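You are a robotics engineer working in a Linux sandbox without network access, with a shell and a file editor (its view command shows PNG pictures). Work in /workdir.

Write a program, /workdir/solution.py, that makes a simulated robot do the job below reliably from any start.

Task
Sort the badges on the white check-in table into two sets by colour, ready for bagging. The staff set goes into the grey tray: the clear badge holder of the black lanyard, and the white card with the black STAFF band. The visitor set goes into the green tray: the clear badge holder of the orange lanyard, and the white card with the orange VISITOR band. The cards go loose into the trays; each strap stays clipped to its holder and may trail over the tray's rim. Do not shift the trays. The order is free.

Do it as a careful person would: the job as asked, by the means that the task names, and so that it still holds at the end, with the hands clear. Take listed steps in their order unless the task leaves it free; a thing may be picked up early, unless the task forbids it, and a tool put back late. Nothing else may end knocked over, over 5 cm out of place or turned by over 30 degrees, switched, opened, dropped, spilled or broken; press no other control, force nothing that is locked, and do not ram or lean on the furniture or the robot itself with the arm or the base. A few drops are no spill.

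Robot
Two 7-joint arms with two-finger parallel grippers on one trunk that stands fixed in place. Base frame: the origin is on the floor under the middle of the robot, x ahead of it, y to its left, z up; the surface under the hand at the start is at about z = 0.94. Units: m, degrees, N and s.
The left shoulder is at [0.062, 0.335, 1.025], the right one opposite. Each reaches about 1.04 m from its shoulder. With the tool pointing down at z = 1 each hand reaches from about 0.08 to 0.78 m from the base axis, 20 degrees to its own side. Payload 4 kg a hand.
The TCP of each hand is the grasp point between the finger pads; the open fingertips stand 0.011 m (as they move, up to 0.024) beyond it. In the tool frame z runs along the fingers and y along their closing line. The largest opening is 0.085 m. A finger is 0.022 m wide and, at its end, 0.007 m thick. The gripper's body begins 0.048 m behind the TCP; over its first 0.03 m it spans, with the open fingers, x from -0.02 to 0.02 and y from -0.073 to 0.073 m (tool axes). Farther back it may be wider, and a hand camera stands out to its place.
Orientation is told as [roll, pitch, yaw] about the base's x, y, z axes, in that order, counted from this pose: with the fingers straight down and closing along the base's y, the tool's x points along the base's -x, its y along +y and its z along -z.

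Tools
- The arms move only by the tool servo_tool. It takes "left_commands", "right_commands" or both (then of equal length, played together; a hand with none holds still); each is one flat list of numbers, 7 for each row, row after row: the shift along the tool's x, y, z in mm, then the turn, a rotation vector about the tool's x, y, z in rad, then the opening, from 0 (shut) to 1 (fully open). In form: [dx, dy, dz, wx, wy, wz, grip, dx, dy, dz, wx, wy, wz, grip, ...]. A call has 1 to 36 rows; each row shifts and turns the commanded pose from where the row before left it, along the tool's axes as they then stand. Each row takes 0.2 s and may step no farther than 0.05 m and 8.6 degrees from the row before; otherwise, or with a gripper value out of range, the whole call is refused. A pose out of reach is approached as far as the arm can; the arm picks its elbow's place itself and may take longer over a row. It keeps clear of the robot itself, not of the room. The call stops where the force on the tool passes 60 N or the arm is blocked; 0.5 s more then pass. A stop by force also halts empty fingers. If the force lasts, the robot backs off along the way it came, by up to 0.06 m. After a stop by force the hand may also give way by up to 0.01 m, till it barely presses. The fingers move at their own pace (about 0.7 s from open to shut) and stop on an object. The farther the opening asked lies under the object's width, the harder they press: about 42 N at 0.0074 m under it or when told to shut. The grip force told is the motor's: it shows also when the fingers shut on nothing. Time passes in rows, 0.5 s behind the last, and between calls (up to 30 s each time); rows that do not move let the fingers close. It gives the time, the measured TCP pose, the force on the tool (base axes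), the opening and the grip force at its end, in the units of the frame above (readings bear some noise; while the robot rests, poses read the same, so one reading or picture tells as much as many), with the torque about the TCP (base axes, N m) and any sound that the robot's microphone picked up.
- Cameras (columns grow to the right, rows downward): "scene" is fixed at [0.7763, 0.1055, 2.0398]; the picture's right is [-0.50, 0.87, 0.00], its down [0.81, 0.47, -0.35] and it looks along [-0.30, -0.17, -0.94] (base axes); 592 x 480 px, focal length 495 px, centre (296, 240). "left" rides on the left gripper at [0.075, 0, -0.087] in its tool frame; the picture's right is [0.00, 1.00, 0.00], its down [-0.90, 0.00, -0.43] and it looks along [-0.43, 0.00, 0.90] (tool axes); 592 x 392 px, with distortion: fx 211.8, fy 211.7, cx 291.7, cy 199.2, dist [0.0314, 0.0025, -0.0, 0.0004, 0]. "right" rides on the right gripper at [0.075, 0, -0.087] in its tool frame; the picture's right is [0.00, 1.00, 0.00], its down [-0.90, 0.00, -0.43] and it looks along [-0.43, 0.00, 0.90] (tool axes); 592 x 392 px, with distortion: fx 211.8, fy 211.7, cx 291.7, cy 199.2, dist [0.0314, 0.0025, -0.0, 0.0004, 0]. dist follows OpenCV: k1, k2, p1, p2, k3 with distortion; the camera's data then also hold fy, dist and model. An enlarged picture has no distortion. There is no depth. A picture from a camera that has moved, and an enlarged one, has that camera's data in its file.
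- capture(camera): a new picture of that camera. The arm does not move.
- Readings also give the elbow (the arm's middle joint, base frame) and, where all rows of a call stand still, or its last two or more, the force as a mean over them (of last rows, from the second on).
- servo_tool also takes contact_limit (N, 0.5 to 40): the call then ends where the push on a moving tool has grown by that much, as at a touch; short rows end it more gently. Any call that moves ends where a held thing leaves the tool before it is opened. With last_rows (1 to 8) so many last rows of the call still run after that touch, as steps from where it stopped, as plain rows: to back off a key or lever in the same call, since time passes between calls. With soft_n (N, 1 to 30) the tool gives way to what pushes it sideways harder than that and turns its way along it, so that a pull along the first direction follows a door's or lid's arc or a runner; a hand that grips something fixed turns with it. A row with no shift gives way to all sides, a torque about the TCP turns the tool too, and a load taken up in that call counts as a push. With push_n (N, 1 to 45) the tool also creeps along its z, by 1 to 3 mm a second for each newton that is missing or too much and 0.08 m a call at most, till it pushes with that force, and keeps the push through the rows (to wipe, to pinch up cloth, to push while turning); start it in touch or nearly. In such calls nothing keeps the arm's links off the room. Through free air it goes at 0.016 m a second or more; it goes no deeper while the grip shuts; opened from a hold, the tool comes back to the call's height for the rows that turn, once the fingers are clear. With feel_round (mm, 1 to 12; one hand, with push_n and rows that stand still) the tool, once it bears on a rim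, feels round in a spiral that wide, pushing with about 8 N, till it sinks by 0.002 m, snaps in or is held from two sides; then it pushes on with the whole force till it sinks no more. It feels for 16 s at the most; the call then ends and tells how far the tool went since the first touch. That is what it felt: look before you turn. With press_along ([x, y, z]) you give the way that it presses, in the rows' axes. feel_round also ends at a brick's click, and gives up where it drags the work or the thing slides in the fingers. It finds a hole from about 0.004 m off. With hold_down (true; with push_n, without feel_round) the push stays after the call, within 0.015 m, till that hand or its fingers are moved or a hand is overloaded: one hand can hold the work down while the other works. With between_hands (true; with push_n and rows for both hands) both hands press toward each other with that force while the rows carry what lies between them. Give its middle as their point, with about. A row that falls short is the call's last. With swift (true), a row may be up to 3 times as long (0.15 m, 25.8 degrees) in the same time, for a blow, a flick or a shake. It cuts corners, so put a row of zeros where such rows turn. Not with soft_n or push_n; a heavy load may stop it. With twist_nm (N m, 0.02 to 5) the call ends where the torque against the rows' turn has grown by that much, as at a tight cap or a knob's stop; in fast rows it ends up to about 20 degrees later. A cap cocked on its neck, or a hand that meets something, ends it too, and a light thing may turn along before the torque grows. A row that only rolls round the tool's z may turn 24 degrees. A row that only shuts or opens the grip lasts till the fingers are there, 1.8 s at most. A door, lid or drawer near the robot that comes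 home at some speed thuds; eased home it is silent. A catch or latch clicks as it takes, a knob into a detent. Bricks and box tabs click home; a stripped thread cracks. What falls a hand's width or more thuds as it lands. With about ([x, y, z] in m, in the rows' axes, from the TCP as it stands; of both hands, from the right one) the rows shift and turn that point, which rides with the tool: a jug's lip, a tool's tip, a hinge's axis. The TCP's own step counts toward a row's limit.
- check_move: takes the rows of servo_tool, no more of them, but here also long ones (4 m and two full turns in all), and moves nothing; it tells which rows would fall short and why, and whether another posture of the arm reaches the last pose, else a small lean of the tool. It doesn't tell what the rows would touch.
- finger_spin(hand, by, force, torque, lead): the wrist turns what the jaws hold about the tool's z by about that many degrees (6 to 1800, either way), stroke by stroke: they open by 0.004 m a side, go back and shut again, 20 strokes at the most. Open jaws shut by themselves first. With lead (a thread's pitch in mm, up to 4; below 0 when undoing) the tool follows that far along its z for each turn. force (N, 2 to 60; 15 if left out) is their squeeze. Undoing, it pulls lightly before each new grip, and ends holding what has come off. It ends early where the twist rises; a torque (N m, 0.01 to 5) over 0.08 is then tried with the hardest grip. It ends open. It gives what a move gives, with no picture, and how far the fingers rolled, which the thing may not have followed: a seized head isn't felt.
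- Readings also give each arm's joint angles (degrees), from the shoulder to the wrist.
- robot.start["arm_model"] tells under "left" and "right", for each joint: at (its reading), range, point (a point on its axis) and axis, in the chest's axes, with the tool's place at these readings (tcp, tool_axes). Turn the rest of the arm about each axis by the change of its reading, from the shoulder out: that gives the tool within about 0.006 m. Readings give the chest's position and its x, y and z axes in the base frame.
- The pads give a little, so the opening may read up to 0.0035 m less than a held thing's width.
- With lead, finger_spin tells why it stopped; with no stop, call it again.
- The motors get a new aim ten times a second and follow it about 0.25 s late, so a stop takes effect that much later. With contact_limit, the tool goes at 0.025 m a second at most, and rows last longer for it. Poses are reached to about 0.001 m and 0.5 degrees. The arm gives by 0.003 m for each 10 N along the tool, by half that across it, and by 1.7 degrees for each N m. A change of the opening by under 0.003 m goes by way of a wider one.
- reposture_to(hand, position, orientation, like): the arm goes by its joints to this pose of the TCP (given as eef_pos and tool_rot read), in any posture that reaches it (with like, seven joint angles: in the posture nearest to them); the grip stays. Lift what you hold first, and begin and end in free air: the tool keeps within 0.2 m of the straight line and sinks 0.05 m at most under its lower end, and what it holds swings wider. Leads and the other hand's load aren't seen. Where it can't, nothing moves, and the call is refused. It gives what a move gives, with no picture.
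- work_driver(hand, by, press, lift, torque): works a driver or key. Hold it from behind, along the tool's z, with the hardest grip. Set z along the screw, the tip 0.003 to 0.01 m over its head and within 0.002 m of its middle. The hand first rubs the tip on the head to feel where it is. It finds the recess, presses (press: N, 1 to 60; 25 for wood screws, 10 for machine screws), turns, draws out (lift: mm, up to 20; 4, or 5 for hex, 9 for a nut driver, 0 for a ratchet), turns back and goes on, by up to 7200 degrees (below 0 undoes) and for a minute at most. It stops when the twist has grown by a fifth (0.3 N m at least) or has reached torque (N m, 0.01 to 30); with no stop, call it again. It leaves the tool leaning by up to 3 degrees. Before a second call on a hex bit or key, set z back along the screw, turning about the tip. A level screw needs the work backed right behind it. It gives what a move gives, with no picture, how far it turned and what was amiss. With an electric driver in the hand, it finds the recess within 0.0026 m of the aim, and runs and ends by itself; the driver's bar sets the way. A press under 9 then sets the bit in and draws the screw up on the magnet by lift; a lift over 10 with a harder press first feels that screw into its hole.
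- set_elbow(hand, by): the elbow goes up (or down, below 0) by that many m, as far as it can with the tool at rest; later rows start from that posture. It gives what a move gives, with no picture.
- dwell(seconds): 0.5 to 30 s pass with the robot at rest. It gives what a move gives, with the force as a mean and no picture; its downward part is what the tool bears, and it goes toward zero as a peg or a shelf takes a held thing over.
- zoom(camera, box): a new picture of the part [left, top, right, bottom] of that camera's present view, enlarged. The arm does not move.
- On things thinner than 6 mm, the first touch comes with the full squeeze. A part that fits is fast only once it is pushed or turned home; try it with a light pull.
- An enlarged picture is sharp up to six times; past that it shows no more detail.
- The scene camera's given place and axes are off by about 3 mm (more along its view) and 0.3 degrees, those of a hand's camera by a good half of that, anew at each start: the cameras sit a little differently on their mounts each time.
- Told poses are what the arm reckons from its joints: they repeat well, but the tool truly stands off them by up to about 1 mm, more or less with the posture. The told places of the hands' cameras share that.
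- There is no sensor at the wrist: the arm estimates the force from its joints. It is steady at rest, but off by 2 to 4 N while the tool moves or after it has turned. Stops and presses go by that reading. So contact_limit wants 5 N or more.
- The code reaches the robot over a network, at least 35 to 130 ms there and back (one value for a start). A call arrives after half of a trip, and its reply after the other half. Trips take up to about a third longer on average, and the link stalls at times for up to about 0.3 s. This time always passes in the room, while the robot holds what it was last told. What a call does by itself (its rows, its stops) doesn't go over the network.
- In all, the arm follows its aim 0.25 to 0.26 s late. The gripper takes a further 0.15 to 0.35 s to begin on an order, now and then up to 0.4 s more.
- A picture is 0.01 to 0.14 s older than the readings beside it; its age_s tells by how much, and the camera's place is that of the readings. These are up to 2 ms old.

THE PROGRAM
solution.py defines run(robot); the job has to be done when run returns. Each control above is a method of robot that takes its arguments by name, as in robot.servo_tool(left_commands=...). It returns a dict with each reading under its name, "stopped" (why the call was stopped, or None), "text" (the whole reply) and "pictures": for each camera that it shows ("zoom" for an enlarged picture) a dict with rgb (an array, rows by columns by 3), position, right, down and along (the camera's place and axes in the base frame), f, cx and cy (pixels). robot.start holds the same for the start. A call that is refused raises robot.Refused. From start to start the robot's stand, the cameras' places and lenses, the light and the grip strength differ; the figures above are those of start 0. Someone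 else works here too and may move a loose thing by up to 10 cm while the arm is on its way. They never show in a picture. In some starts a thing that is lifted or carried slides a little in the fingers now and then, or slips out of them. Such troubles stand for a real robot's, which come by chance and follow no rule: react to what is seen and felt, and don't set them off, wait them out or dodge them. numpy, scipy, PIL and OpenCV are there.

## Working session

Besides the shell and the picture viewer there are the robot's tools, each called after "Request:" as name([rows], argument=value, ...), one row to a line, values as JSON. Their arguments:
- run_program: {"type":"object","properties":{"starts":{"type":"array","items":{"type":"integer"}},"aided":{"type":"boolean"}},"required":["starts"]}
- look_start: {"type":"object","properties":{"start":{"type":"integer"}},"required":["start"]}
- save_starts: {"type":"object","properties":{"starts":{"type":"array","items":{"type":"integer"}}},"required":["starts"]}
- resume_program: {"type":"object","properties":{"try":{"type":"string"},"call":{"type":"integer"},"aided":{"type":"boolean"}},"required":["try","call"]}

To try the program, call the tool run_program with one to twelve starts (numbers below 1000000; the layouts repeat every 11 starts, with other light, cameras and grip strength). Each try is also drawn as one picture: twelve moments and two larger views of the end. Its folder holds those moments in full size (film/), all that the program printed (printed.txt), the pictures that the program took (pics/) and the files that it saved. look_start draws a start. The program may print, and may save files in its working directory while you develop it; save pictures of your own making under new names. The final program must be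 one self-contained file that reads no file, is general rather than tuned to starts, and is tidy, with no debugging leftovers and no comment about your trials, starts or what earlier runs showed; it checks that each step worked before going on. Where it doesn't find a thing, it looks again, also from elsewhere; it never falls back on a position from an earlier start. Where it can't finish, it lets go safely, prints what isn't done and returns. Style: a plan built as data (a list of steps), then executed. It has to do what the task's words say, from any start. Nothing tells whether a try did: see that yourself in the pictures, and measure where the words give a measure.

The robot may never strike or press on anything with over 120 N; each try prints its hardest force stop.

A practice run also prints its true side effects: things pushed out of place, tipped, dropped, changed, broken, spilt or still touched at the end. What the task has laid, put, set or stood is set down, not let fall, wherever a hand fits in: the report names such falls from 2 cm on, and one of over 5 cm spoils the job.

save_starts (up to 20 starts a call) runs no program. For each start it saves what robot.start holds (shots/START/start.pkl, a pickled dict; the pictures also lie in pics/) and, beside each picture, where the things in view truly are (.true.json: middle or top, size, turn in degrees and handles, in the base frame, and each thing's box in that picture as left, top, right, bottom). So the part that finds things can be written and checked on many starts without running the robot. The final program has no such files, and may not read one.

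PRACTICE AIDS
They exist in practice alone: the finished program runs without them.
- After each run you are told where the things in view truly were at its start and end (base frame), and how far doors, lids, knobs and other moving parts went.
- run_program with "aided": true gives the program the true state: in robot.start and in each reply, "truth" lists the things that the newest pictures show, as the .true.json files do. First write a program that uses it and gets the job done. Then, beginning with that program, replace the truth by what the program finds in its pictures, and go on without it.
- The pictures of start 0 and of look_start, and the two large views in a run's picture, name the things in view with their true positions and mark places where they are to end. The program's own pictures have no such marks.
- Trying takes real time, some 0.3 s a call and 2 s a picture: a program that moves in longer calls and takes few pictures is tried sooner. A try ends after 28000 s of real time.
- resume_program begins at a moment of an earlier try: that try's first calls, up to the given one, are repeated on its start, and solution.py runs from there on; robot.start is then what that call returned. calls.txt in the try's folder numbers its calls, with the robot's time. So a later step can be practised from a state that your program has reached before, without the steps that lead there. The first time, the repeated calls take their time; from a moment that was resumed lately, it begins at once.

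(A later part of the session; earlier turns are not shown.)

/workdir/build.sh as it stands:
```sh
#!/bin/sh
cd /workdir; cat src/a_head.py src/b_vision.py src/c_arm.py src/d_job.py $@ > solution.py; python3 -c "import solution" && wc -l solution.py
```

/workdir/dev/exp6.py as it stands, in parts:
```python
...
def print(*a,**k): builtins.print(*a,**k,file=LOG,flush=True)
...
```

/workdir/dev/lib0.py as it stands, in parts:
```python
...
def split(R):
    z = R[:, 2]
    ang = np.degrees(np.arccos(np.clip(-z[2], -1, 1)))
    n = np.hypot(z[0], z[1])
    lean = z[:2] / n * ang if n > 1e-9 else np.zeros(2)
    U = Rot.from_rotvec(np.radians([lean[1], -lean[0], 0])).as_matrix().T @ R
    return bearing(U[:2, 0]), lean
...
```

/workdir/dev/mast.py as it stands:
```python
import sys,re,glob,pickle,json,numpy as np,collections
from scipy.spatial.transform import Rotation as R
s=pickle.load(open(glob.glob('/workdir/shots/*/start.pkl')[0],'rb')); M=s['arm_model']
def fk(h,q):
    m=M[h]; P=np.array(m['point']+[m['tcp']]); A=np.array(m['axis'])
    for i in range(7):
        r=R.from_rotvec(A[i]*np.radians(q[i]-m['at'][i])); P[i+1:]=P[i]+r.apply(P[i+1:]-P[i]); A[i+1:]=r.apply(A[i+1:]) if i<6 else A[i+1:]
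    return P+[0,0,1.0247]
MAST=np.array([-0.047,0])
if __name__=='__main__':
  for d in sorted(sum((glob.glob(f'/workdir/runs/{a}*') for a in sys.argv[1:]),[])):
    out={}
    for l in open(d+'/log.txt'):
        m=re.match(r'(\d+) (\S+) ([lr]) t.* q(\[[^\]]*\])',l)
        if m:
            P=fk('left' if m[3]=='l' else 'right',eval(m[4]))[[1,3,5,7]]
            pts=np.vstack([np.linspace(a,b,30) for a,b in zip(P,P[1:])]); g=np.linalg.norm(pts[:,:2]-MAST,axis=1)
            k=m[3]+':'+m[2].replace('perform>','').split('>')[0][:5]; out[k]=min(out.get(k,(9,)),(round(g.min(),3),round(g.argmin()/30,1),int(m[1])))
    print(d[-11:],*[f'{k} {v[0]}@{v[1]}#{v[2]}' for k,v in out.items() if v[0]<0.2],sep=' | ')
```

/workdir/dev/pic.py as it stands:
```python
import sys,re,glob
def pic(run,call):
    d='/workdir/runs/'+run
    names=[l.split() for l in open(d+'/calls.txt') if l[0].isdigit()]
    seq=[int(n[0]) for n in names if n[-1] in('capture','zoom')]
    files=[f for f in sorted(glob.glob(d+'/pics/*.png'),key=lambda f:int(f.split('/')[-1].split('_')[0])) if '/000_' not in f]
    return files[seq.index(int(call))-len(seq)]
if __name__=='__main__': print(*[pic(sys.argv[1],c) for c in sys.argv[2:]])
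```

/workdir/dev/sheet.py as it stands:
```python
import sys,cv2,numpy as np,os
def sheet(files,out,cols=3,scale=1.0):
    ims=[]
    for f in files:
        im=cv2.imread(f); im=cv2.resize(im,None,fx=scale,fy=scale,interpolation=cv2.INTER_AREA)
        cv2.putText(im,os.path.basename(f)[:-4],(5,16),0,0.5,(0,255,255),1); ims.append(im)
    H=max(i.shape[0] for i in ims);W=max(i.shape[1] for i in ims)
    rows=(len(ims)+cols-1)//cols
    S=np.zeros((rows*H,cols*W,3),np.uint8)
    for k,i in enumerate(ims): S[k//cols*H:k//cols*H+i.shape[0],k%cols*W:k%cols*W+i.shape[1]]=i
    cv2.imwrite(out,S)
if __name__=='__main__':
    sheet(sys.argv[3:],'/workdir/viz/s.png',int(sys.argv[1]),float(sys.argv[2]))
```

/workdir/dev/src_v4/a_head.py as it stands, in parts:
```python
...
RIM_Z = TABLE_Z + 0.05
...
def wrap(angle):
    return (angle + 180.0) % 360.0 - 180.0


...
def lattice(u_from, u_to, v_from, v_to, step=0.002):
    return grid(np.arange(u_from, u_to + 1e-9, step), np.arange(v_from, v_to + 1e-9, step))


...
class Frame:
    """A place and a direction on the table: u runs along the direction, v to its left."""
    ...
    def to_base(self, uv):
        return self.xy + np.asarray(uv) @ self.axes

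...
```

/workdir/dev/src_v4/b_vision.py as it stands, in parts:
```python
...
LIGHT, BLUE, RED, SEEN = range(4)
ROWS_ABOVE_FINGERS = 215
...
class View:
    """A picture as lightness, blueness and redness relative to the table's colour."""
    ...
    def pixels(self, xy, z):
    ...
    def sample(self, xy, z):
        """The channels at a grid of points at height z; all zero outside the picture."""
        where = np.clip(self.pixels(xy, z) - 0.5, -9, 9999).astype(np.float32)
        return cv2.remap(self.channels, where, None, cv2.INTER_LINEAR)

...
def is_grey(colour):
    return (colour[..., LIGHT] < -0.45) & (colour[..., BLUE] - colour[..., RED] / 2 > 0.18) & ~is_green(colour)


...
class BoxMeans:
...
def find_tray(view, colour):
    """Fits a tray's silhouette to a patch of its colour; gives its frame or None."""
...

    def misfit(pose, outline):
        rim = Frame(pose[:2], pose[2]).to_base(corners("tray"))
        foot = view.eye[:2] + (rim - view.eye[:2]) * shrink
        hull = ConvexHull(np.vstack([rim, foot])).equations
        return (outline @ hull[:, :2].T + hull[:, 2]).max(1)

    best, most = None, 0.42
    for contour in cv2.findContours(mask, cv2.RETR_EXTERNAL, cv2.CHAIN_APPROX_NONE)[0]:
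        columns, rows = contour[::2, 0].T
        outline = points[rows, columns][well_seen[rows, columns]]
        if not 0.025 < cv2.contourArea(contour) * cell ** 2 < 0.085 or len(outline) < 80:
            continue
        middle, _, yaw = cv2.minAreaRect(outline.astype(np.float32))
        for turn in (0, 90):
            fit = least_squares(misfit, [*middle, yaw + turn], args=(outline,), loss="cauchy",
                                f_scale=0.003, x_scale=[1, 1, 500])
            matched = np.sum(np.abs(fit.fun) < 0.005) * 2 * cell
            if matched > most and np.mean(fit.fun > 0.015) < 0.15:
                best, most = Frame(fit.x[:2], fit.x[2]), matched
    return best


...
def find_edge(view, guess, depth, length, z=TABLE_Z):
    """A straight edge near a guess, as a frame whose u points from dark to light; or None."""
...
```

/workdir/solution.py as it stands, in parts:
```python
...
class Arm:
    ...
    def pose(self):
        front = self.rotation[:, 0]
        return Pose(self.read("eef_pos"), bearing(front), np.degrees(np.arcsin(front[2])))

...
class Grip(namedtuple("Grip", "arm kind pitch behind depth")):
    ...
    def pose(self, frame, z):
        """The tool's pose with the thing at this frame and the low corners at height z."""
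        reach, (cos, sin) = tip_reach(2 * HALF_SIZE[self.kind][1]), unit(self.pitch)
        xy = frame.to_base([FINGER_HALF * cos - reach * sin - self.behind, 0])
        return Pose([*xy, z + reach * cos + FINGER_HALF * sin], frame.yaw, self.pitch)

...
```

```bash
cd /workdir && cat > dev/trays.py <<'EOF'
import sys,glob,json,cv2,numpy as np,time
sys.path.insert(0,'/workdir'); from solution import *
def load(f):
    p=json.load(open(f[:-4]+'.json')); p['rgb']=cv2.imread(f)[...,::-1]; return p
OFF=np.array([[0,0],[0,-0.05],[0.1,0.05]])
def cases():
    for d in sorted(glob.glob('/workdir/shots/*')):
        T={t['name']:t for t in json.load(open(d+'/pics/000_scene.true.json'))['things']}
        t=T.get('returns tray'); off=np.array(t['centre'][:2])-[0.68,0.17]
        yield 's'+d.split('/')[-1],load(d+'/pics/000_scene.png'),off
    for d in sorted(sum((glob.glob(f'/workdir/runs/0{n}_*') for n in (17,18,23,29,31,32,33,34)),[])):
        F=sorted(glob.glob(d+'/pics/*_scene.png'),key=lambda f:int(f.split('/')[-1].split('_')[0]))
        g=find_tray(View(load(F[1])),'green'); off=OFF[np.linalg.norm(OFF+[0.68,0.17]-g.xy,axis=1).argmin()]
        for f in (F[1],F[-1]): yield 'r'+d.split('start')[-1]+'/'+f.split('/')[-1][:3],load(f),off
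if __name__=='__main__':
  rows=[];E={'grey':[],'green':[]};t0=time.time()
  for name,p,off in cases():
    v=View(p); row=[name]
    for c,f in (('grey',Frame(off+[0.77,-0.17],90)),('green',Frame(off+[0.68,0.17],0))):
        top=cv2.blur(v.sample(f.to_base(lattice(-.12,.12,-.09,.09)),RIM_Z),(3,3)); r=find_tray(v,c)
        err=(round(1000*np.linalg.norm(r.xy-f.xy)),round(abs(wrap(2*(r.yaw-f.yaw))/2),1)) if r else None
        if err: E[c].append(err)
        row+=[np.round(np.percentile(top[...,BLUE]-top[...,RED]/2 if c=='grey' else -top[...,RED],[25,50]),2).tolist(),round(float(np.percentile(top[...,LIGHT],85)),2),err]
    e=find_edge(v,Frame([0.3,0],0),0.2,0.4); row.append(e and (round(1000*(e.xy[0]-0.2-off[0])),round(e.yaw,1)))
    rows.append(row)
  for r in sorted(rows,key=lambda r:r[1][1]):
    if not r[3] or not r[6] or not r[7] or max(r[3][0],r[6][0],abs(r[7][0]))>16 or max(r[3][1],r[6][1],abs(r[7][1]))>2: print(*r)
  print(len(rows),time.time()-t0,{c:(len(e),np.round(np.mean(e,0),2)) for c,e in E.items()})
  for k in (1,4): print(np.percentile([r[k][1] for r in rows],[0,2,10,50,90,100]),np.percentile([r[k+1] for r in rows],[0,10,50,90,98,100]))
EOF
python3 dev/trays.py
```

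```text
s1040 [0.25, 0.27] -0.66 None [0.57, 0.6] -0.83 (9, 0.0) (0, 0.2)
s1052 [0.27, 0.29] -0.64 (7, 0.6) [0.59, 0.61] -0.87 (7, 2.4) (2, 0.1)
r22/271 [0.19, 0.3] -0.1 (8, 0.8) [0.11, 0.63] -0.08 (3, 2.3) (-1, -0.1)
s17 [0.29, 0.31] -0.64 (3, 2.1) [0.64, 0.66] -0.88 (4, 1.4) (1, -0.1)
s1053 [0.3, 0.32] -0.68 (12, 2.2) [0.58, 0.61] -0.79 (13, 0.2) (-10, 0.0)
r22/013 [0.3, 0.32] -0.64 (8, 0.8) [0.62, 0.64] -0.84 (4, 2.2) (-1, -0.0)
s16 [0.31, 0.33] -0.63 (6, 2.2) [0.53, 0.56] -0.83 (3, 0.3) (2, 0.4)
r34/013 [0.31, 0.33] -0.61 (2, 0.9) [0.59, 0.62] -0.82 (3, 2.2) (0, 0.3)
r39/013 [0.31, 0.33] -0.62 (4, 0.8) [0.63, 0.65] -0.84 (4, 2.4) (0, 0.1)
r45/013 [0.31, 0.33] -0.64 None [0.63, 0.65] -0.86 (2, 1.9) (1, -0.1)
r29/203 [0.23, 0.34] -0.07 (6, 0.8) [0.15, 0.65] -0.08 (5, 2.1) (-3, 0.0)
s1020 [0.33, 0.35] -0.58 (4, 0.0) [0.51, 0.56] -0.8 (8, 2.4) (7, -0.3)
r29/013 [0.34, 0.36] -0.64 (6, 0.8) [0.66, 0.68] -0.85 (6, 2.1) (-3, -0.0)
s1006 [0.38, 0.4] -0.6 (5, 0.0) [0.54, 0.57] -0.73 (6, 2.4) (-5, -0.1)
138 23.49791693687439 {'grey': (136, array([6.51, 0.54])), 'green': (138, array([5.89, 0.62]))}
[0.26 0.27 0.29 0.33 0.37 0.4 ] [-0.71   -0.67   -0.615  -0.1    -0.0574 -0.04  ]
[0.43   0.4574 0.49   0.59   0.65   0.69  ] [-0.94  -0.863 -0.79  -0.097 -0.08  -0.05 ]
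```

```bash
cd /workdir && cat > dev/traymask.py <<'EOF'
import sys; sys.path.insert(0,'/workdir/dev')
from trays import *
ims=[]
for f in sys.argv[1:]:
    p=load(f)
    if 'scene' not in f: p['rgb']=p['rgb'][:ROWS_ABOVE_FINGERS]
    v=View(p); pts=lattice(0.4,1.1,-0.55,0.25,0.002); top=cv2.blur(v.sample(pts,RIM_Z),(3,3))
    rgb=cv2.remap(np.ascontiguousarray(p['rgb']),(v.pixels(pts,RIM_Z)-.5).astype(np.float32),None,1)
    m0=is_grey(top).astype(np.uint8); disc = cv2.getStructuringElement(cv2.MORPH_ELLIPSE, (19, 19))
    mask = cv2.morphologyEx(cv2.medianBlur(m0, 5), cv2.MORPH_CLOSE, disc)
    cv2.drawContours(mask, cv2.findContours(mask, cv2.RETR_EXTERNAL, cv2.CHAIN_APPROX_NONE)[0], -1, 1, -1)
    mask = cv2.morphologyEx(mask, cv2.MORPH_OPEN, disc)
    tint=np.clip((top[...,BLUE]-top[...,RED]/2)*600+40,0,255).astype(np.uint8)
    ims.append(np.vstack([rgb,np.dstack([tint]*3),np.dstack([m0*255,mask*160,mask*160])]))
cv2.imwrite('/workdir/viz/s.png',cv2.resize(np.hstack(ims),None,fx=0.7,fy=0.7)[...,::-1])
EOF
P=runs/029_start45/pics; python3 dev/traymask.py $P/013_scene.png shots/1040/pics/000_scene.png $P/050_left.png $P/062_left.png $P/101_right.png
```

```text
(no output)
```

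View /workdir/viz/s.png

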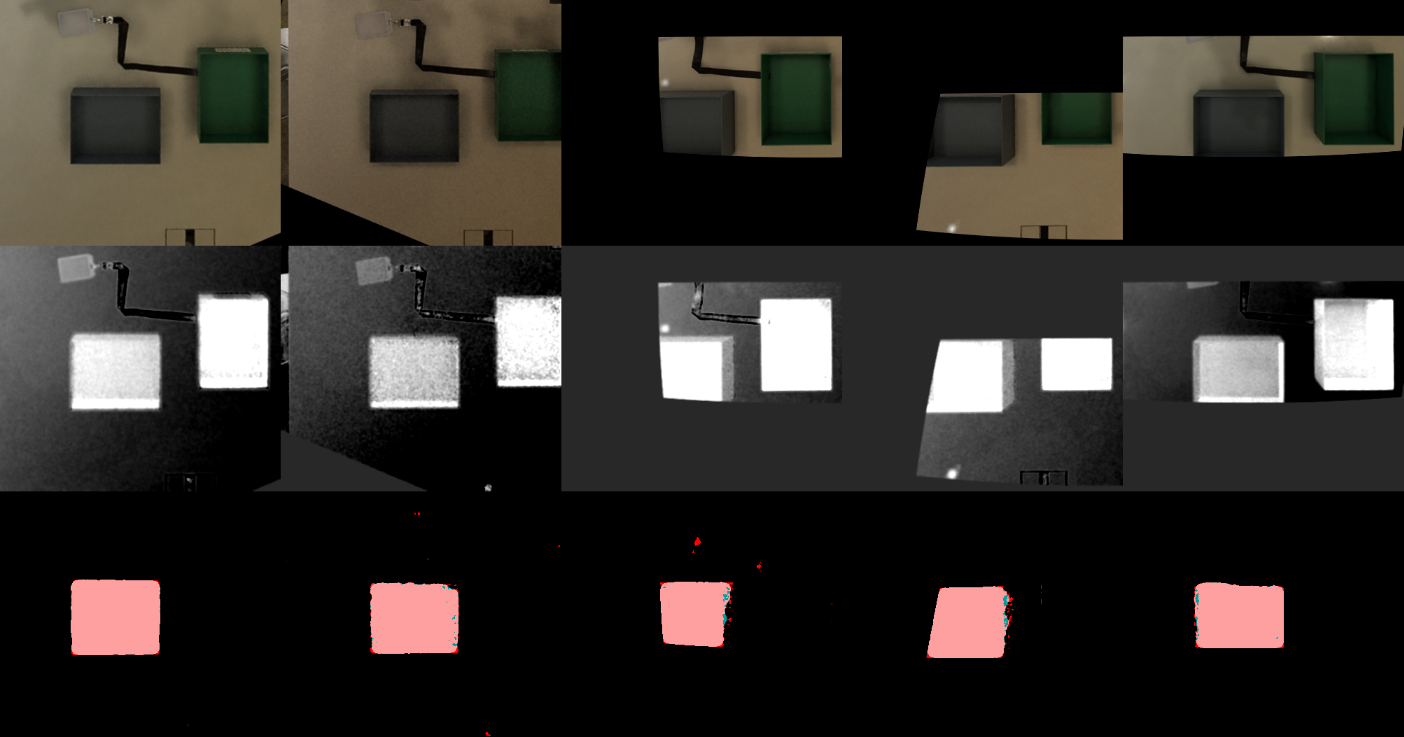

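```bash
cd /workdir && python3 - <<'EOF'
from dev.sub import sub
sub('src/b_vision.py',[
('''    def misfit(pose, outline):
''','''    def misfit(pose, outline):
        """The last part of the pose is how much of the patch's fringe is lost to blur."""
'''),
('hull[:, 2]).max(1)\n','hull[:, 2]).max(1) + pose[3]\n'),
('''[*middle, yaw + turn], args=(outline,), loss="cauchy",
                                f_scale=0.003, x_scale=[1, 1, 500])''','''[*middle, yaw + turn, 0.003], args=(outline,), loss="cauchy", f_scale=0.003,
                                x_scale=[1, 1, 500, 1], bounds=([-np.inf] * 3 + [0], [np.inf] * 3 + [0.007]))'''),
])
EOF
./build.sh; sed -i 's/^                best, most = Frame(fit.x\[:2\], fit.x\[2\]), matched/&; DBG.append((matched, fit.x[3]))/; s/^SURE, LIKELY = .*/&; DBG = []/' solution.py; echo 'import solution; print(np.round(np.percentile(solution.DBG,[0,2,10,50,90,100],axis=0),4).T) if hasattr(solution,"DBG") and __name__=="__main__" else 0' >> dev/trays.py; python3 dev/trays.py; python3 - <<'EOF'
import sys; sys.path.insert(0,'/workdir/dev')
from trays import *
for f in sorted(glob.glob('/workdir/runs/029_start45/pics/*[tt].png'))[2:9]:
    p=load(f); p['rgb']=p['rgb'][:ROWS_ABOVE_FINGERS]
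    print(f[-14:],[r and (np.round(r.xy,3),round(r.yaw,1)) for r in (find_tray(View(p),c) for c in ('grey','green'))])
EOF
```

```text
1124 solution.py
138 24.263947010040283 {'grey': (138, array([5.55, 0.2 ])), 'green': (138, array([5.79, 0.19]))}
[0.26 0.27 0.29 0.33 0.37 0.4 ] [-0.71   -0.67   -0.615  -0.1    -0.0574 -0.04  ]
[0.43   0.4574 0.49   0.59   0.65   0.69  ] [-0.94  -0.863 -0.79  -0.097 -0.08  -0.05 ]
[[5.920e-01 6.723e-01 7.760e-01 8.600e-01 8.840e-01 9.000e-01]
 [3.000e-04 1.100e-03 1.800e-03 3.300e-03 4.700e-03 7.000e-03]]
s/026_left.png [None, None]
s/038_left.png [None, None]
s/050_left.png [None, (array([0.684, 0.12 ]), -179.8)]
s/062_left.png [None, (array([0.682, 0.12 ]), 0.2)]
/077_right.png [None, None]
/089_right.png [None, None]
/101_right.png [(array([ 0.781, -0.219]), 88.3), (array([0.683, 0.124]), -179.5)]
```

```bash
cd /workdir && ./build.sh && python3 dev/lint.py && ./build.sh dev/shuffle.py dev/harness.py
```

```text
1124 solution.py
unused run 1108
1191 solution.py
```

Request:
run_program(starts=[38,44,48], aided=true)

```text
start 38: the program ran to its end; ended at 508 s after 294 calls; force stops 0; side effects: none; picture: runs/034_start38/film.png
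truly, at the start (base frame, m): long black lanyard's badge holder middle [0.575, -0.24, 0.942], turned -81.0 degrees; packed tray middle [0.87, -0.12, 0.965], turned 0.0 degrees; orange lanyard's badge holder middle [0.335, 0.02, 0.942], turned -180.0 degrees; returns tray middle [0.78, 0.22, 0.965], turned -90.0 degrees; access card middle [0.39, 0.15, 0.94], turned -90.0 degrees; access card middle [0.39, 0.27, 0.94], turned -90.0 degrees; snap hook middle [0.383, 0.012, 0.943], turned to -71.0 degrees (shut -76.0, open 75.0); swivel ring middle [0.389, -0.008, 0.944], turned to -0.0 degrees (shut 0.0, open 360.0); tape crimp middle [0.396, -0.026, 0.943], turned to 8.8 degrees (shut -170.0, open 170.0); orange lanyard middle [0.388, -0.089, 0.945], its own corners [[0.391, -0.044, 0.941], [0.41, -0.038, 0.943], [0.392, -0.044, 0.943], [0.41, -0.038, 0.941]], 76% lying open
truly, at the end (base frame, m): long black lanyard's badge holder middle [0.887, -0.158, 0.945], turned -1.0 degrees; packed tray middle [0.87, -0.12, 0.965], turned 0.0 degrees; orange lanyard's badge holder middle [0.75, 0.22, 0.945], turned 1.0 degrees; returns tray middle [0.781, 0.219, 0.965], turned -90.0 degrees; access card middle [0.882, -0.087, 0.943], turned -1.0 degrees; access card middle [0.848, 0.222, 0.944], turned -180.0 degrees
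truly, parts that move: snap hook turns from -76 (shut) to 75 (open) degrees: -71 at the start, -75.9 to 44.9 on the way, -75.9 at the end; swivel ring turns from 0 (shut) to 360 (open) degrees: -0 at the start, -39.4 to 212.8 on the way, -0 at the end; tape crimp turns from -170 (shut) to 170 (open) degrees: 8.8 at the start, -61.6 to 8.8 on the way, -5.9 at the end; tape crimp turns from -170 (shut) to 170 (open) degrees: 8.8 at the start, 8.8 to 9 on the way, 9 at the end; tape crimp turns from -170 (shut) to 170 (open) degrees: -5.9 at the start, -5.9 to -5 on the way, -5 at the end; snap hook turns from -76 (shut) to 75 (open) degrees: -71 at the start, -71 to -70.9 on the way, -70.9 at the end; snap hook turns from -75 (shut) to 75 (open) degrees: -9.3 at the start, -9.3 to -8.2 on the way, -8.2 at the end; snap hook turns from -75 (shut) to 75 (open) degrees: -7.6 at the start, -7.6 to -7.6 on the way, -7.6 at the end
moved VISITOR card [0.344 0.345] -109
moved STAFF card [0.449 0.084] -96
moved  black lanyard [ 0.533 -0.196] -70
moved orange lanyard [0.345 0.087] -169
STAFF card, slide_to_edge: it is no longer where it was seen

start 44: the program ran to its end; ended at 515 s after 285 calls; force stops 0; side effects: none; picture: runs/034_start44/film.png
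truly, at the start (base frame, m): long black lanyard's badge holder middle [0.476, -0.29, 0.942], turned -81.0 degrees; packed tray middle [0.77, -0.17, 0.965], turned 0.0 degrees; orange lanyard's badge holder middle [0.235, -0.03, 0.942], turned -180.0 degrees; returns tray middle [0.68, 0.17, 0.965], turned -90.0 degrees; access card middle [0.29, 0.1, 0.94], turned -90.0 degrees; access card middle [0.29, 0.22, 0.94], turned -90.0 degrees; orange lanyard middle [0.288, -0.139, 0.945], its own corners [[0.291, -0.094, 0.941], [0.31, -0.088, 0.943], [0.292, -0.094, 0.943], [0.31, -0.087, 0.941]], 76% lying open; tape crimp middle [0.296, -0.076, 0.943], turned to 8.8 degrees (shut -170.0, open 170.0); swivel ring middle [0.289, -0.058, 0.944], turned to -0.0 degrees (shut 0.0, open 360.0); snap hook middle [0.283, -0.038, 0.943], turned to -71.0 degrees (shut -76.0, open 75.0); tape crimp middle [0.469, -0.197, 0.942], turned to -5.9 degrees (shut -170.0, open 170.0); swivel ring middle [0.469, -0.216, 0.943], turned to -0.0 degrees (shut 0.0, open 360.0); snap hook middle [0.469, -0.237, 0.943], turned to -9.3 degrees (shut -75.0, open 75.0); long black lanyard middle [0.576, -0.088, 0.943], its own corners [[0.479, -0.181, 0.941], [0.479, -0.181, 0.943], [0.459, -0.181, 0.943], [0.459, -0.181, 0.941]], 61% lying open
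truly, at the end (base frame, m): long black lanyard's badge holder middle [0.785, -0.206, 0.945], turned -1.0 degrees; packed tray middle [0.77, -0.17, 0.965], turned 0.0 degrees; orange lanyard's badge holder middle [0.648, 0.169, 0.945], turned 1.0 degrees; returns tray middle [0.682, 0.17, 0.966], turned -89.0 degrees; access card middle [0.782, -0.134, 0.943], turned 0.0 degrees; access card middle [0.749, 0.172, 0.944], turned 2.0 degrees; check-in sign middle [0.67, 0.497, 0.961], turned -88.0 degrees
truly, parts that move: tape crimp turns from -170 (shut) to 170 (open) degrees: 8.8 at the start, 8.8 to 8.8 on the way, 8.8 at the end; swivel ring turns from 0 (shut) to 360 (open) degrees: -0 at the start, -0 to -0 on the way, -0 at the end; snap hook turns from -76 (shut) to 75 (open) degrees: -71 at the start, -72.4 to -71 on the way, -72.4 at the end; tape crimp turns from -170 (shut) to 170 (open) degrees: -5.9 at the start, -5.9 to -5.9 on the way, -5.9 at the end; swivel ring turns from 0 (shut) to 360 (open) degrees: -0 at the start, -0 to -0 on the way, -0 at the end; snap hook turns from -75 (shut) to 75 (open) degrees: -9.3 at the start, -9.3 to -9.3 on the way, -9.3 at the end; snap hook turns from -76 (shut) to 75 (open) degrees: -71 at the start, -75.9 to -37.6 on the way, -75.9 at the end; swivel ring turns from 0 (shut) to 360 (open) degrees: -0 at the start, -89.1 to 124.8 on the way, 0 at the end
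moved VISITOR card [0.361 0.277] -85
moved STAFF card [0.369 0.107] -66
moved  black lanyard [ 0.518 -0.224] -70
moved orange lanyard [0.296 0.02 ] -169
STAFF card, slide_to_edge: it is no longer where it was seen

start 48: the program ran to its end; ended at 803 s after 649 calls; force stops 0; side effects: long black lanyard's badge holder was let fall 3 cm into its place; picture: runs/034_start48/film.png
truly, at the start (base frame, m): long black lanyard's badge holder middle [0.476, -0.34, 0.942], turned -81.0 degrees; packed tray middle [0.77, -0.22, 0.965], turned 0.0 degrees; orange lanyard's badge holder middle [0.235, -0.08, 0.942], turned -180.0 degrees; returns tray middle [0.68, 0.12, 0.965], turned -90.0 degrees; access card middle [0.29, 0.05, 0.94], turned -90.0 degrees; access card middle [0.29, 0.17, 0.94], turned -90.0 degrees; swivel ring middle [0.469, -0.266, 0.943], turned to -0.0 degrees (shut 0.0, open 360.0); tape crimp middle [0.469, -0.247, 0.942], turned to -5.9 degrees (shut -170.0, open 170.0); snap hook middle [0.469, -0.287, 0.943], turned to -9.3 degrees (shut -75.0, open 75.0); orange lanyard middle [0.288, -0.189, 0.945], its own corners [[0.291, -0.144, 0.941], [0.31, -0.138, 0.943], [0.292, -0.144, 0.943], [0.31, -0.137, 0.941]], 76% lying open; tape crimp middle [0.296, -0.126, 0.943], turned to 8.8 degrees (shut -170.0, open 170.0); swivel ring middle [0.289, -0.108, 0.944], turned to -0.0 degrees (shut 0.0, open 360.0); snap hook middle [0.283, -0.088, 0.943], turned to -71.0 degrees (shut -76.0, open 75.0); long black lanyard middle [0.576, -0.138, 0.943], its own corners [[0.479, -0.231, 0.941], [0.479, -0.231, 0.943], [0.459, -0.231, 0.943], [0.459, -0.231, 0.941]], 61% lying open
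truly, at the end (base frame, m): long black lanyard's badge holder middle [0.76, -0.255, 0.945], turned 1.0 degrees; packed tray middle [0.77, -0.22, 0.965], turned 0.0 degrees; orange lanyard's badge holder middle [0.651, 0.12, 0.945], turned 1.0 degrees; returns tray middle [0.68, 0.12, 0.965], turned -90.0 degrees; access card middle [0.782, -0.183, 0.943], turned 179.0 degrees; access card middle [0.75, 0.121, 0.944], turned 0.0 degrees
truly, parts that move: swivel ring turns from 0 (shut) to 360 (open) degrees: -0 at the start, -0 to -0 on the way, -0 at the end; tape crimp turns from -170 (shut) to 170 (open) degrees: -5.9 at the start, -5.9 to -4.5 on the way, -4.5 at the end; snap hook turns from -75 (shut) to 75 (open) degrees: -9.3 at the start, -9.3 to -9.3 on the way, -9.3 at the end; tape crimp turns from -170 (shut) to 170 (open) degrees: 8.8 at the start, 8.8 to 8.8 on the way, 8.8 at the end; swivel ring turns from 0 (shut) to 360 (open) degrees: -0 at the start, -0 to -0 on the way, -0 at the end; snap hook turns from -76 (shut) to 75 (open) degrees: -71 at the start, -71 to -71 on the way, -71 at the end; snap hook turns from -75 (shut) to 75 (open) degrees: -9.3 at the start, -9.3 to -9.3 on the way, -9.3 at the end; swivel ring turns from 0 (shut) to 360 (open) degrees: -0 at the start, -20.3 to 14.1 on the way, -1.6 at the end
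moved VISITOR card [0.369 0.151] -78
moved STAFF card [0.379 0.028] -100
moved  black lanyard [ 0.567 -0.305] -71
moved orange lanyard [0.246 0.025] 153
VISITOR card, slide_to_edge: it is no longer where it was seen
holder of the black lanyard, lay_down: the hand was stopped above the tray's floor
holder of the orange lanyard, carry: it slipped from the fingers
holder of the orange lanyard, confirm: it does not show where it was laid
holder of the orange lanyard, locate: it, its tray or the table's edge is nowhere to be seen
holder of the orange lanyard, locate: it, its tray or the table's edge is nowhere to be seen
holder of the orange lanyard, locate: it, its tray or the table's edge is nowhere to be seen
Not done: the holder of the orange lanyard is not in the green tray.
```

```bash
cd /workdir && python3 dev/mast.py 034; n=$(grep -n "withdraw>release\|withdraw>set_down" runs/034_start48/log.txt | head -1 | cut -d: -f1); sed -n "$((n-22)),$((n+75))p" runs/034_start48/log.txt | grep -v "find_tray \|find_edge\|park" | sed "s/perform>//; s/ q\[[^]]*\]//; s/('packed[^)]*), //; s/, ('return.*//; s/, ('access.*//" | cut -c1-215
```

```text
034_start38 | r:pick_ 0.161@1.4#148
034_start44 | r:pick_ 0.128@1.5#141 | l:pick_ 0.192@2.0#193
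034_start48 | r:withd 0.198@1.0#253 | l:pick_ 0.19@2.0#186 | r:carry 0.198@1.0#252
      things_in ['scene'] -> cardF(0.7864,-0.1725,179.4) s1.00 k1.00 o-0.21 | holderF(0.5713,-0.2978,-70.2) s0.97 k1.00 o-0.83 | cardF(0.7555,0.1329,-0.5) s0.80 k1.01 o0.40 | holderF(0.4688,-0.0903,164.8) s0.59 k1.0
215 pick_up>can_follow r ok
216 pick_up>move r t381.2 p[0.572, -0.2995, 1.0993] r[0.0, 24.9, 110.0] F[-1.8, 0.3, 0.5] w0.0644 g0.2 
217 pick_up>take>aim>move r t382.7 p[0.5721, -0.3016, 1.0289] r[0.1, 24.9, 109.9] F[-0.2, -0.1, -1.4] w0.0852 g0.1 
218 pick_up>take>aim>capture right [('long b', [0.568, -0.308, 0.942], -70.0, 0), ('orange', [0.465, -0.1, 0.942], 165.0, 0)
      find_near ['holder', 'F(0.5713,-0.2978,-70.2)'] -> F(0.5681,-0.3069,-70.1)
219 pick_up>take>descend>move r t384.4 p[0.5696, -0.3099, 0.969] r[0.2, 25.0, 109.9] F[-1.9, -0.3, 0.2] w0.0852 g0.0 
220 pick_up>take>descend>lower r t387.2 p[0.57, -0.3103, 0.9543] r[0.1, 24.9, 109.8] F[1.0, -0.9, 0.1] w0.0852 g0.1 stopped in row 11 (right hand): the force on the tool changed by as much as was asked; the commande
221 pick_up>take>squeeze>set_jaws r t389.9 p[0.5702, -0.3094, 0.9589] r[0.0, 24.9, 109.8] F[0.4, 0.7, 7.1] w0.072 g11.1 
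222 pick_up>take r t391.9 p[0.5685, -0.3115, 0.9663] r[0.1, 24.9, 109.8] F[-0.3, 0.5, -0.7] w0.072 g11.0 
223 carry>capture scene [('long b', [0.568, -0.309, 0.949], -69.0, 0), ('orange', [0.465, -0.1, 0.942], 165.0, 0)
224 carry>convey>move r t395.9 p[0.6002, -0.2436, 1.049] r[0.0, 25.3, -179.8] F[0.7, -0.4, -1.7] w0.072 g10.8 
225 carry>capture scene [('long b', [0.598, -0.243, 1.032], 1.0, 4), ('orange', [0.465, -0.1, 0.942], 165.0, 0)
226 carry>capture right [('long b', [0.598, -0.244, 1.032], 1.0, 4), ('orange', [0.465, -0.1, 0.942], 165.0, 0)
      find_tray_near ['grey', 'F(0.7746,-0.2109,89.8)'] -> F(0.7696,-0.2199,89.8)
227 carry>convey>move r t398.2 p[0.7576, -0.2537, 1.0494] r[0.0, 25.2, 179.7] F[-0.4, -1.0, -0.6] w0.072 g11.3 
228 lay_down>set_down r t402.0 p[0.7703, -0.2547, 0.9912] r[0.1, 24.7, 179.7] F[1.1, 1.1, -0.9] w0.0664 g0.1 stopped in row 17 (right hand): the held thing left the tool; the commanded pose is now the measured one
229 withdraw>release>set_jaws r t403.9 p[0.7704, -0.2547, 0.9912] r[0.1, 24.7, 179.7] F[1.3, 0.5, -0.7] w0.0832 g0.0 
230 withdraw>release>lift>glide r t405.1 p[0.7702, -0.2545, 1.0118] r[0.1, 24.8, 179.7] F[0.9, -0.2, 0.0] w0.0832 g0.1 
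233 locate>survey>capture scene [('long b', [0.76, -0.255, 0.945], 1.0, 0), ('orange', [0.465, -0.1, 0.942], 165.0, 0)
      things_in ['scene'] -> cardF(0.7866,-0.1726,179.3) s1.00 k1.00 o-0.22 | holderF(0.7643,-0.2446,0.9) s0.96 k1.01 o-0.64 | cardF(0.7553,0.1332,0.2) s0.80 k1.01 o0.39 | holderF(0.4688,-0.0900,164.9) s0.59 k1.00 o
242 pick_up>can_follow r ok
243 pick_up>move r t425.2 p[0.4684, -0.1024, 1.1031] r[-0.2, 27.6, -27.6] F[-0.5, 4.2, 1.4] w0.0832 g0.1 
244 pick_up>move r t426.2 p[0.4626, -0.0907, 1.0985] r[-0.1, 29.9, -15.2] F[-1.3, 4.5, 0.7] w0.0832 g0.1 
245 pick_up>take>aim>move r t427.1 p[0.4666, -0.0892, 1.0295] r[0.1, 30.3, -15.0] F[-1.2, 5.1, 1.0] w0.0832 g0.1 
246 pick_up>take>aim>capture right [('long b', [0.76, -0.255, 0.945], 1.0, 0), ('orange', [0.465, -0.1, 0.942], 165.0, 0)
      find_near ['holder', 'F(0.4688,-0.0900,164.9)'] -> F(0.4661,-0.1018,165.2)
247 pick_up>take>descend>move r t428.8 p[0.4654, -0.1018, 0.9691] r[-0.3, 29.9, -14.8] F[-0.5, 4.7, 1.6] w0.0832 g0.2 
248 pick_up>take>descend>lower r t431.3 p[0.4644, -0.1016, 0.9565] r[0.0, 30.0, -14.6] F[1.7, 0.3, 1.9] w0.0836 g0.8 stopped in row 10 (right hand): the force on the tool changed by as much as was asked; the command
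249 pick_up>take>squeeze>set_jaws r t438.5 p[0.4653, -0.1018, 0.9595] r[-0.4, 30.0, -15.3] F[0.7, 0.5, 6.4] w0.072 g12.3 
250 pick_up>take r t440.2 p[0.4641, -0.1013, 0.9673] r[0.5, 30.0, -14.3] F[1.5, 0.8, -1.6] w0.072 g12.2 
251 carry>capture scene [('long b', [0.76, -0.255, 0.945], 1.0, 0), ('orange', [0.464, -0.101, 0.949], 166.0, 2)
252 carry>convey>move r t446.9 p[0.4809, 0.1334, 1.0491] r[-0.2, 30.0, -180.0] F[1.6, -4.6, -1.5] w0.066 g0.0 
253 withdraw>release>set_jaws r t448.8 p[0.4812, 0.133, 1.0502] r[-0.2, 30.0, 180.0] F[1.8, -4.8, -1.3] w0.0832 g0.0 
254 withdraw>release>lift>glide r t450.0 p[0.4807, 0.1331, 1.0701] r[0.3, 30.2, 179.8] F[1.8, -2.5, -0.9] w0.0832 g0.1 
257 locate>survey>capture scene [('long b', [0.76, -0.255, 0.945], 1.0, 0), ('orange', [0.452, 0.002, 0.942], 104.0, 1)
      things_in ['scene'] -> cardF(0.7867,-0.1725,179.5) s1.00 k1.00 o-0.22 | holderF(0.7643,-0.2446,1.0) s0.98 k1.01 o-0.64 | cardF(0.7554,0.1328,-0.3) s0.90 k1.01 o0.38 | holderF(0.4552,0.0123,104.0) s0.68 k1.00 o
266 pick_up>can_follow l ok
267 pick_up>move l t471.7 p[0.4298, 0.0415, 1.0992] r[0.2, 25.3, -75.7] F[-0.4, -0.2, 1.3] w0.0644 g0.1 
268 pick_up>take>aim>move l t473.1 p[0.4537, 0.0148, 1.0293] r[-0.3, 24.8, -76.1] F[-0.6, -1.0, 1.9] w0.0852 g0.0 
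269 pick_up>take>aim>capture left [('long b', [0.76, -0.255, 0.945], 1.0, 0), ('orange', [0.452, 0.002, 0.942], 104.0, 1)
      find_near ['holder', 'F(0.4552,0.0123,104.0)'] -> F(0.4511,-0.0005,105.0)
270 pick_up>take>descend>move l t474.8 p[0.4504, 0.0019, 0.9685] r[0.0, 24.9, -75.1] F[-0.2, -0.6, 2.4] w0.0852 g0.1 
271 pick_up>take>descend>lower l t477.5 p[0.4507, 0.0026, 0.9538] r[0.0, 24.8, -75.0] F[-0.5, 0.7, 1.2] w0.0852 g0.1 stopped in row 11 (left hand): the force on the tool changed by as much as was asked; the commande
272 pick_up>take>squeeze>set_jaws l t480.5 p[0.4506, 0.0015, 0.9579] r[0.2, 24.8, -75.0] F[0.7, -0.9, 6.3] w0.0724 g12.3 
273 pick_up>take l t481.9 p[0.4508, 0.0031, 0.9582] r[0.2, 25.1, -75.0] F[0.1, -0.3, -1.1] w0.0724 g12.0 stopped in row 5 (left hand): the held thing left the tool; the commanded pose is now the measured one
274 pick_up>take>release>set_jaws l t483.6 p[0.4507, 0.0031, 0.9582] r[0.1, 25.1, -75.0] F[0.1, 0.3, -1.1] w0.0836 g0.1 
275 pick_up>take>release>lift>glide l t484.8 p[0.4496, 0.0032, 0.9783] r[0.2, 25.0, -75.0] F[-0.5, -0.3, -1.2] w0.0836 g0.0 
276 pick_up>take>aim>move l t485.7 p[0.4509, 0.002, 1.0291] r[0.2, 24.9, -75.0] F[-0.8, -1.5, -1.7] w0.0836 g0.0 
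277 pick_up>take>aim>capture left [('long b', [0.76, -0.255, 0.945], 1.0, 0), ('orange', [0.452, 0.005, 0.942], 102.0, 0)
      find_near ['holder', 'F(0.4511,-0.0005,105.0)'] -> F(0.4500,0.0028,102.2)
278 pick_up>take>descend>move l t487.4 p[0.4488, 0.0065, 0.969] r[-0.6, 25.3, -77.9] F[0.6, 0.0, -0.7] w0.0832 g0.0 
279 pick_up>take>descend>lower l t489.9 p[0.4494, 0.0062, 0.9552] r[-0.2, 24.9, -77.8] F[-1.2, -0.1, 2.0] w0.0836 g0.6 stopped in row 9 (left hand): the force on the tool changed by as much as was asked; the command
280 pick_up>take>squeeze>set_jaws l t497.0 p[0.449, 0.005, 0.9587] r[-0.1, 24.7, -77.8] F[-1.4, -0.9, 7.2] w0.072 g10.0 
281 pick_up>take l t499.0 p[0.4498, 0.0065, 0.9683] r[0.3, 25.3, -77.6] F[-1.5, 0.4, 0.1] w0.072 g8.9 
282 carry>capture scene [('long b', [0.76, -0.255, 0.945], 1.0, 0), ('orange', [0.45, 0.006, 0.95], 103.0, 1)
283 carry>convey>move l t503.7 p[0.4832, 0.1325, 1.0481] r[0.1, 25.2, -179.8] F[-1.8, 1.4, -1.8] w0.0716 g8.8 
284 carry>capture scene [('long b', [0.76, -0.255, 0.945], 1.0, 0), ('orange', [0.482, 0.133, 1.03], 1.0, 1)
285 carry>capture left [('long b', [0.76, -0.255, 0.945], 1.0, 0), ('orange', [0.482, 0.133, 1.03], 1.0, 1)
      find_tray_near ['green', 'F(0.6867,0.1328,-179.7)'] -> F(0.6798,0.1198,-179.7)
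286 carry>convey>move l t505.9 p[0.6219, 0.1189, 1.0491] r[0.1, 25.2, -179.8] F[-1.9, 0.6, -1.9] w0.0716 g8.9 
287 lay_down>set_down l t510.6 p[0.6643, 0.1209, 0.983] r[-0.1, 24.6, -179.8] F[-0.4, 0.0, -0.2] w0.0716 g8.5 
288 lay_down>set_down>lower l t512.0 p[0.6524, 0.1197, 0.9704] r[-0.1, 24.7, -179.9] F[0.7, -0.1, 0.4] w0.0716 g9.2 
289 lay_down>set_down>lower l t513.5 p[0.6518, 0.1188, 0.9628] r[-0.4, 25.3, 180.0] F[0.3, 1.1, 2.9] w0.072 g8.9 
290 lay_down>release>set_jaws l t515.5 p[0.6519, 0.119, 0.9618] r[0.2, 25.4, -179.8] F[0.1, -0.9, 0.5] w0.0836 g0.0 
291 lay_down>release>lift>glide l t516.6 p[0.6526, 0.1191, 0.9816] r[-0.1, 25.4, -179.5] F[-0.6, 0.3, 1.5] w0.0836 g0.0 
292 confirm>move l t518.0 p[0.6215, 0.1202, 1.0496] r[0.0, 25.1, -179.5] F[-0.2, -0.2, -0.4] w0.0836 g0.0 
293 confirm>capture left [('long b', [0.76, -0.255, 0.945], 1.0, 0), ('orange', [0.651, 0.12, 0.945], 1.0, 0)
      find_near ['holder', 'F(0.6488,0.1196,0.3)'] -> None
296 locate>survey>capture scene [('long b', [0.76, -0.255, 0.945], 1.0, 0), ('orange', [0.651, 0.12, 0.945], 1.0, 0)
      things_in ['scene'] -> cardF(0.7867,-0.1725,179.3) s1.00 k1.00 o-0.22 | cardF(0.7553,0.1333,0.6) s1.00 k1.02 o0.39 | holderF(0.7644,-0.2445,0.8) s0.97 k1.01 o-0.55
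305 locate>survey>look_closely>move l t534.5 p[0.6223, 0.1189, 1.0281] r[0.0, 25.0, -179.8] F[0.0, -1.1, 0.1] w0.0836 g0.1 
```

```bash
cd /workdir && python3 dev/sheet.py 3 0.85 $(python3 dev/pic.py 034_start48 226 246 269 293 296 306); grep -n -B4 -A3 "find_near.*None" runs/034_start{38,44}/log.txt | grep "capture\|find_near" | sed "s/perform>//; s/\[('long.*'return[^)]*), //" | cut -c1-220; grep -n -B1 "find_near.*card.*None" runs/034_start48/log.txt | sed "s/perform>//; s/\[('long.*'return[^)]*), //" | cut -c1-220
```

```text
runs/034_start38/log.txt-109-114 slide_to_edge>push>aim>capture right ('access', [0.361, 0.175, 0.94], -61.0, 0), ('access', [0.341, 0.348, 0.94], -108.0, 0)]
runs/034_start38/log.txt:110:      find_near ['card', 'F(0.3680,0.1884,-0.2)'] -> None
runs/034_start38/log.txt-112-116 slide_to_edge>push>aim>capture right ('access', [0.361, 0.175, 0.94], -61.0, 0), ('access', [0.341, 0.348, 0.94], -108.0, 0)]
runs/034_start38/log.txt:113:      find_near ['card', 'F(0.3680,0.1884,-0.2)'] -> None
runs/034_start38/log.txt-116-119 locate>survey>capture scene ('access', [0.361, 0.175, 0.94], -61.0, 0), ('access', [0.341, 0.348, 0.94], -108.0, 0)]
runs/034_start44/log.txt-102-106 slide_to_edge>push>aim>capture right ('access', [0.267, 0.155, 0.94], -50.0, 0), ('access', [0.361, 0.277, 0.94], -85.0, 0)]
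runs/034_start44/log.txt:103:      find_near ['card', 'F(0.2667,0.1539,-0.0)'] -> None
runs/034_start44/log.txt-105-108 slide_to_edge>push>aim>capture right ('access', [0.267, 0.155, 0.94], -50.0, 0), ('access', [0.361, 0.277, 0.94], -85.0, 0)]
runs/034_start44/log.txt:106:      find_near ['card', 'F(0.2667,0.1539,-0.0)'] -> None
runs/034_start44/log.txt-109-111 locate>survey>capture scene ('access', [0.267, 0.155, 0.94], -50.0, 0), ('access', [0.361, 0.277, 0.94], -85.0, 0)]
156-152 slide_to_edge>push>aim>capture left ('access', [0.782, -0.183, 0.943], 179.0, 0), ('access', [0.27, 0.137, 0.94], -55.0, 0)]
157:      find_near ['card', 'F(0.2661,0.1351,-0.1)'] -> None
--
159-154 slide_to_edge>push>aim>capture left ('access', [0.782, -0.183, 0.943], 179.0, 0), ('access', [0.27, 0.137, 0.94], -55.0, 0)]
160:      find_near ['card', 'F(0.2661,0.1351,-0.1)'] -> None
```

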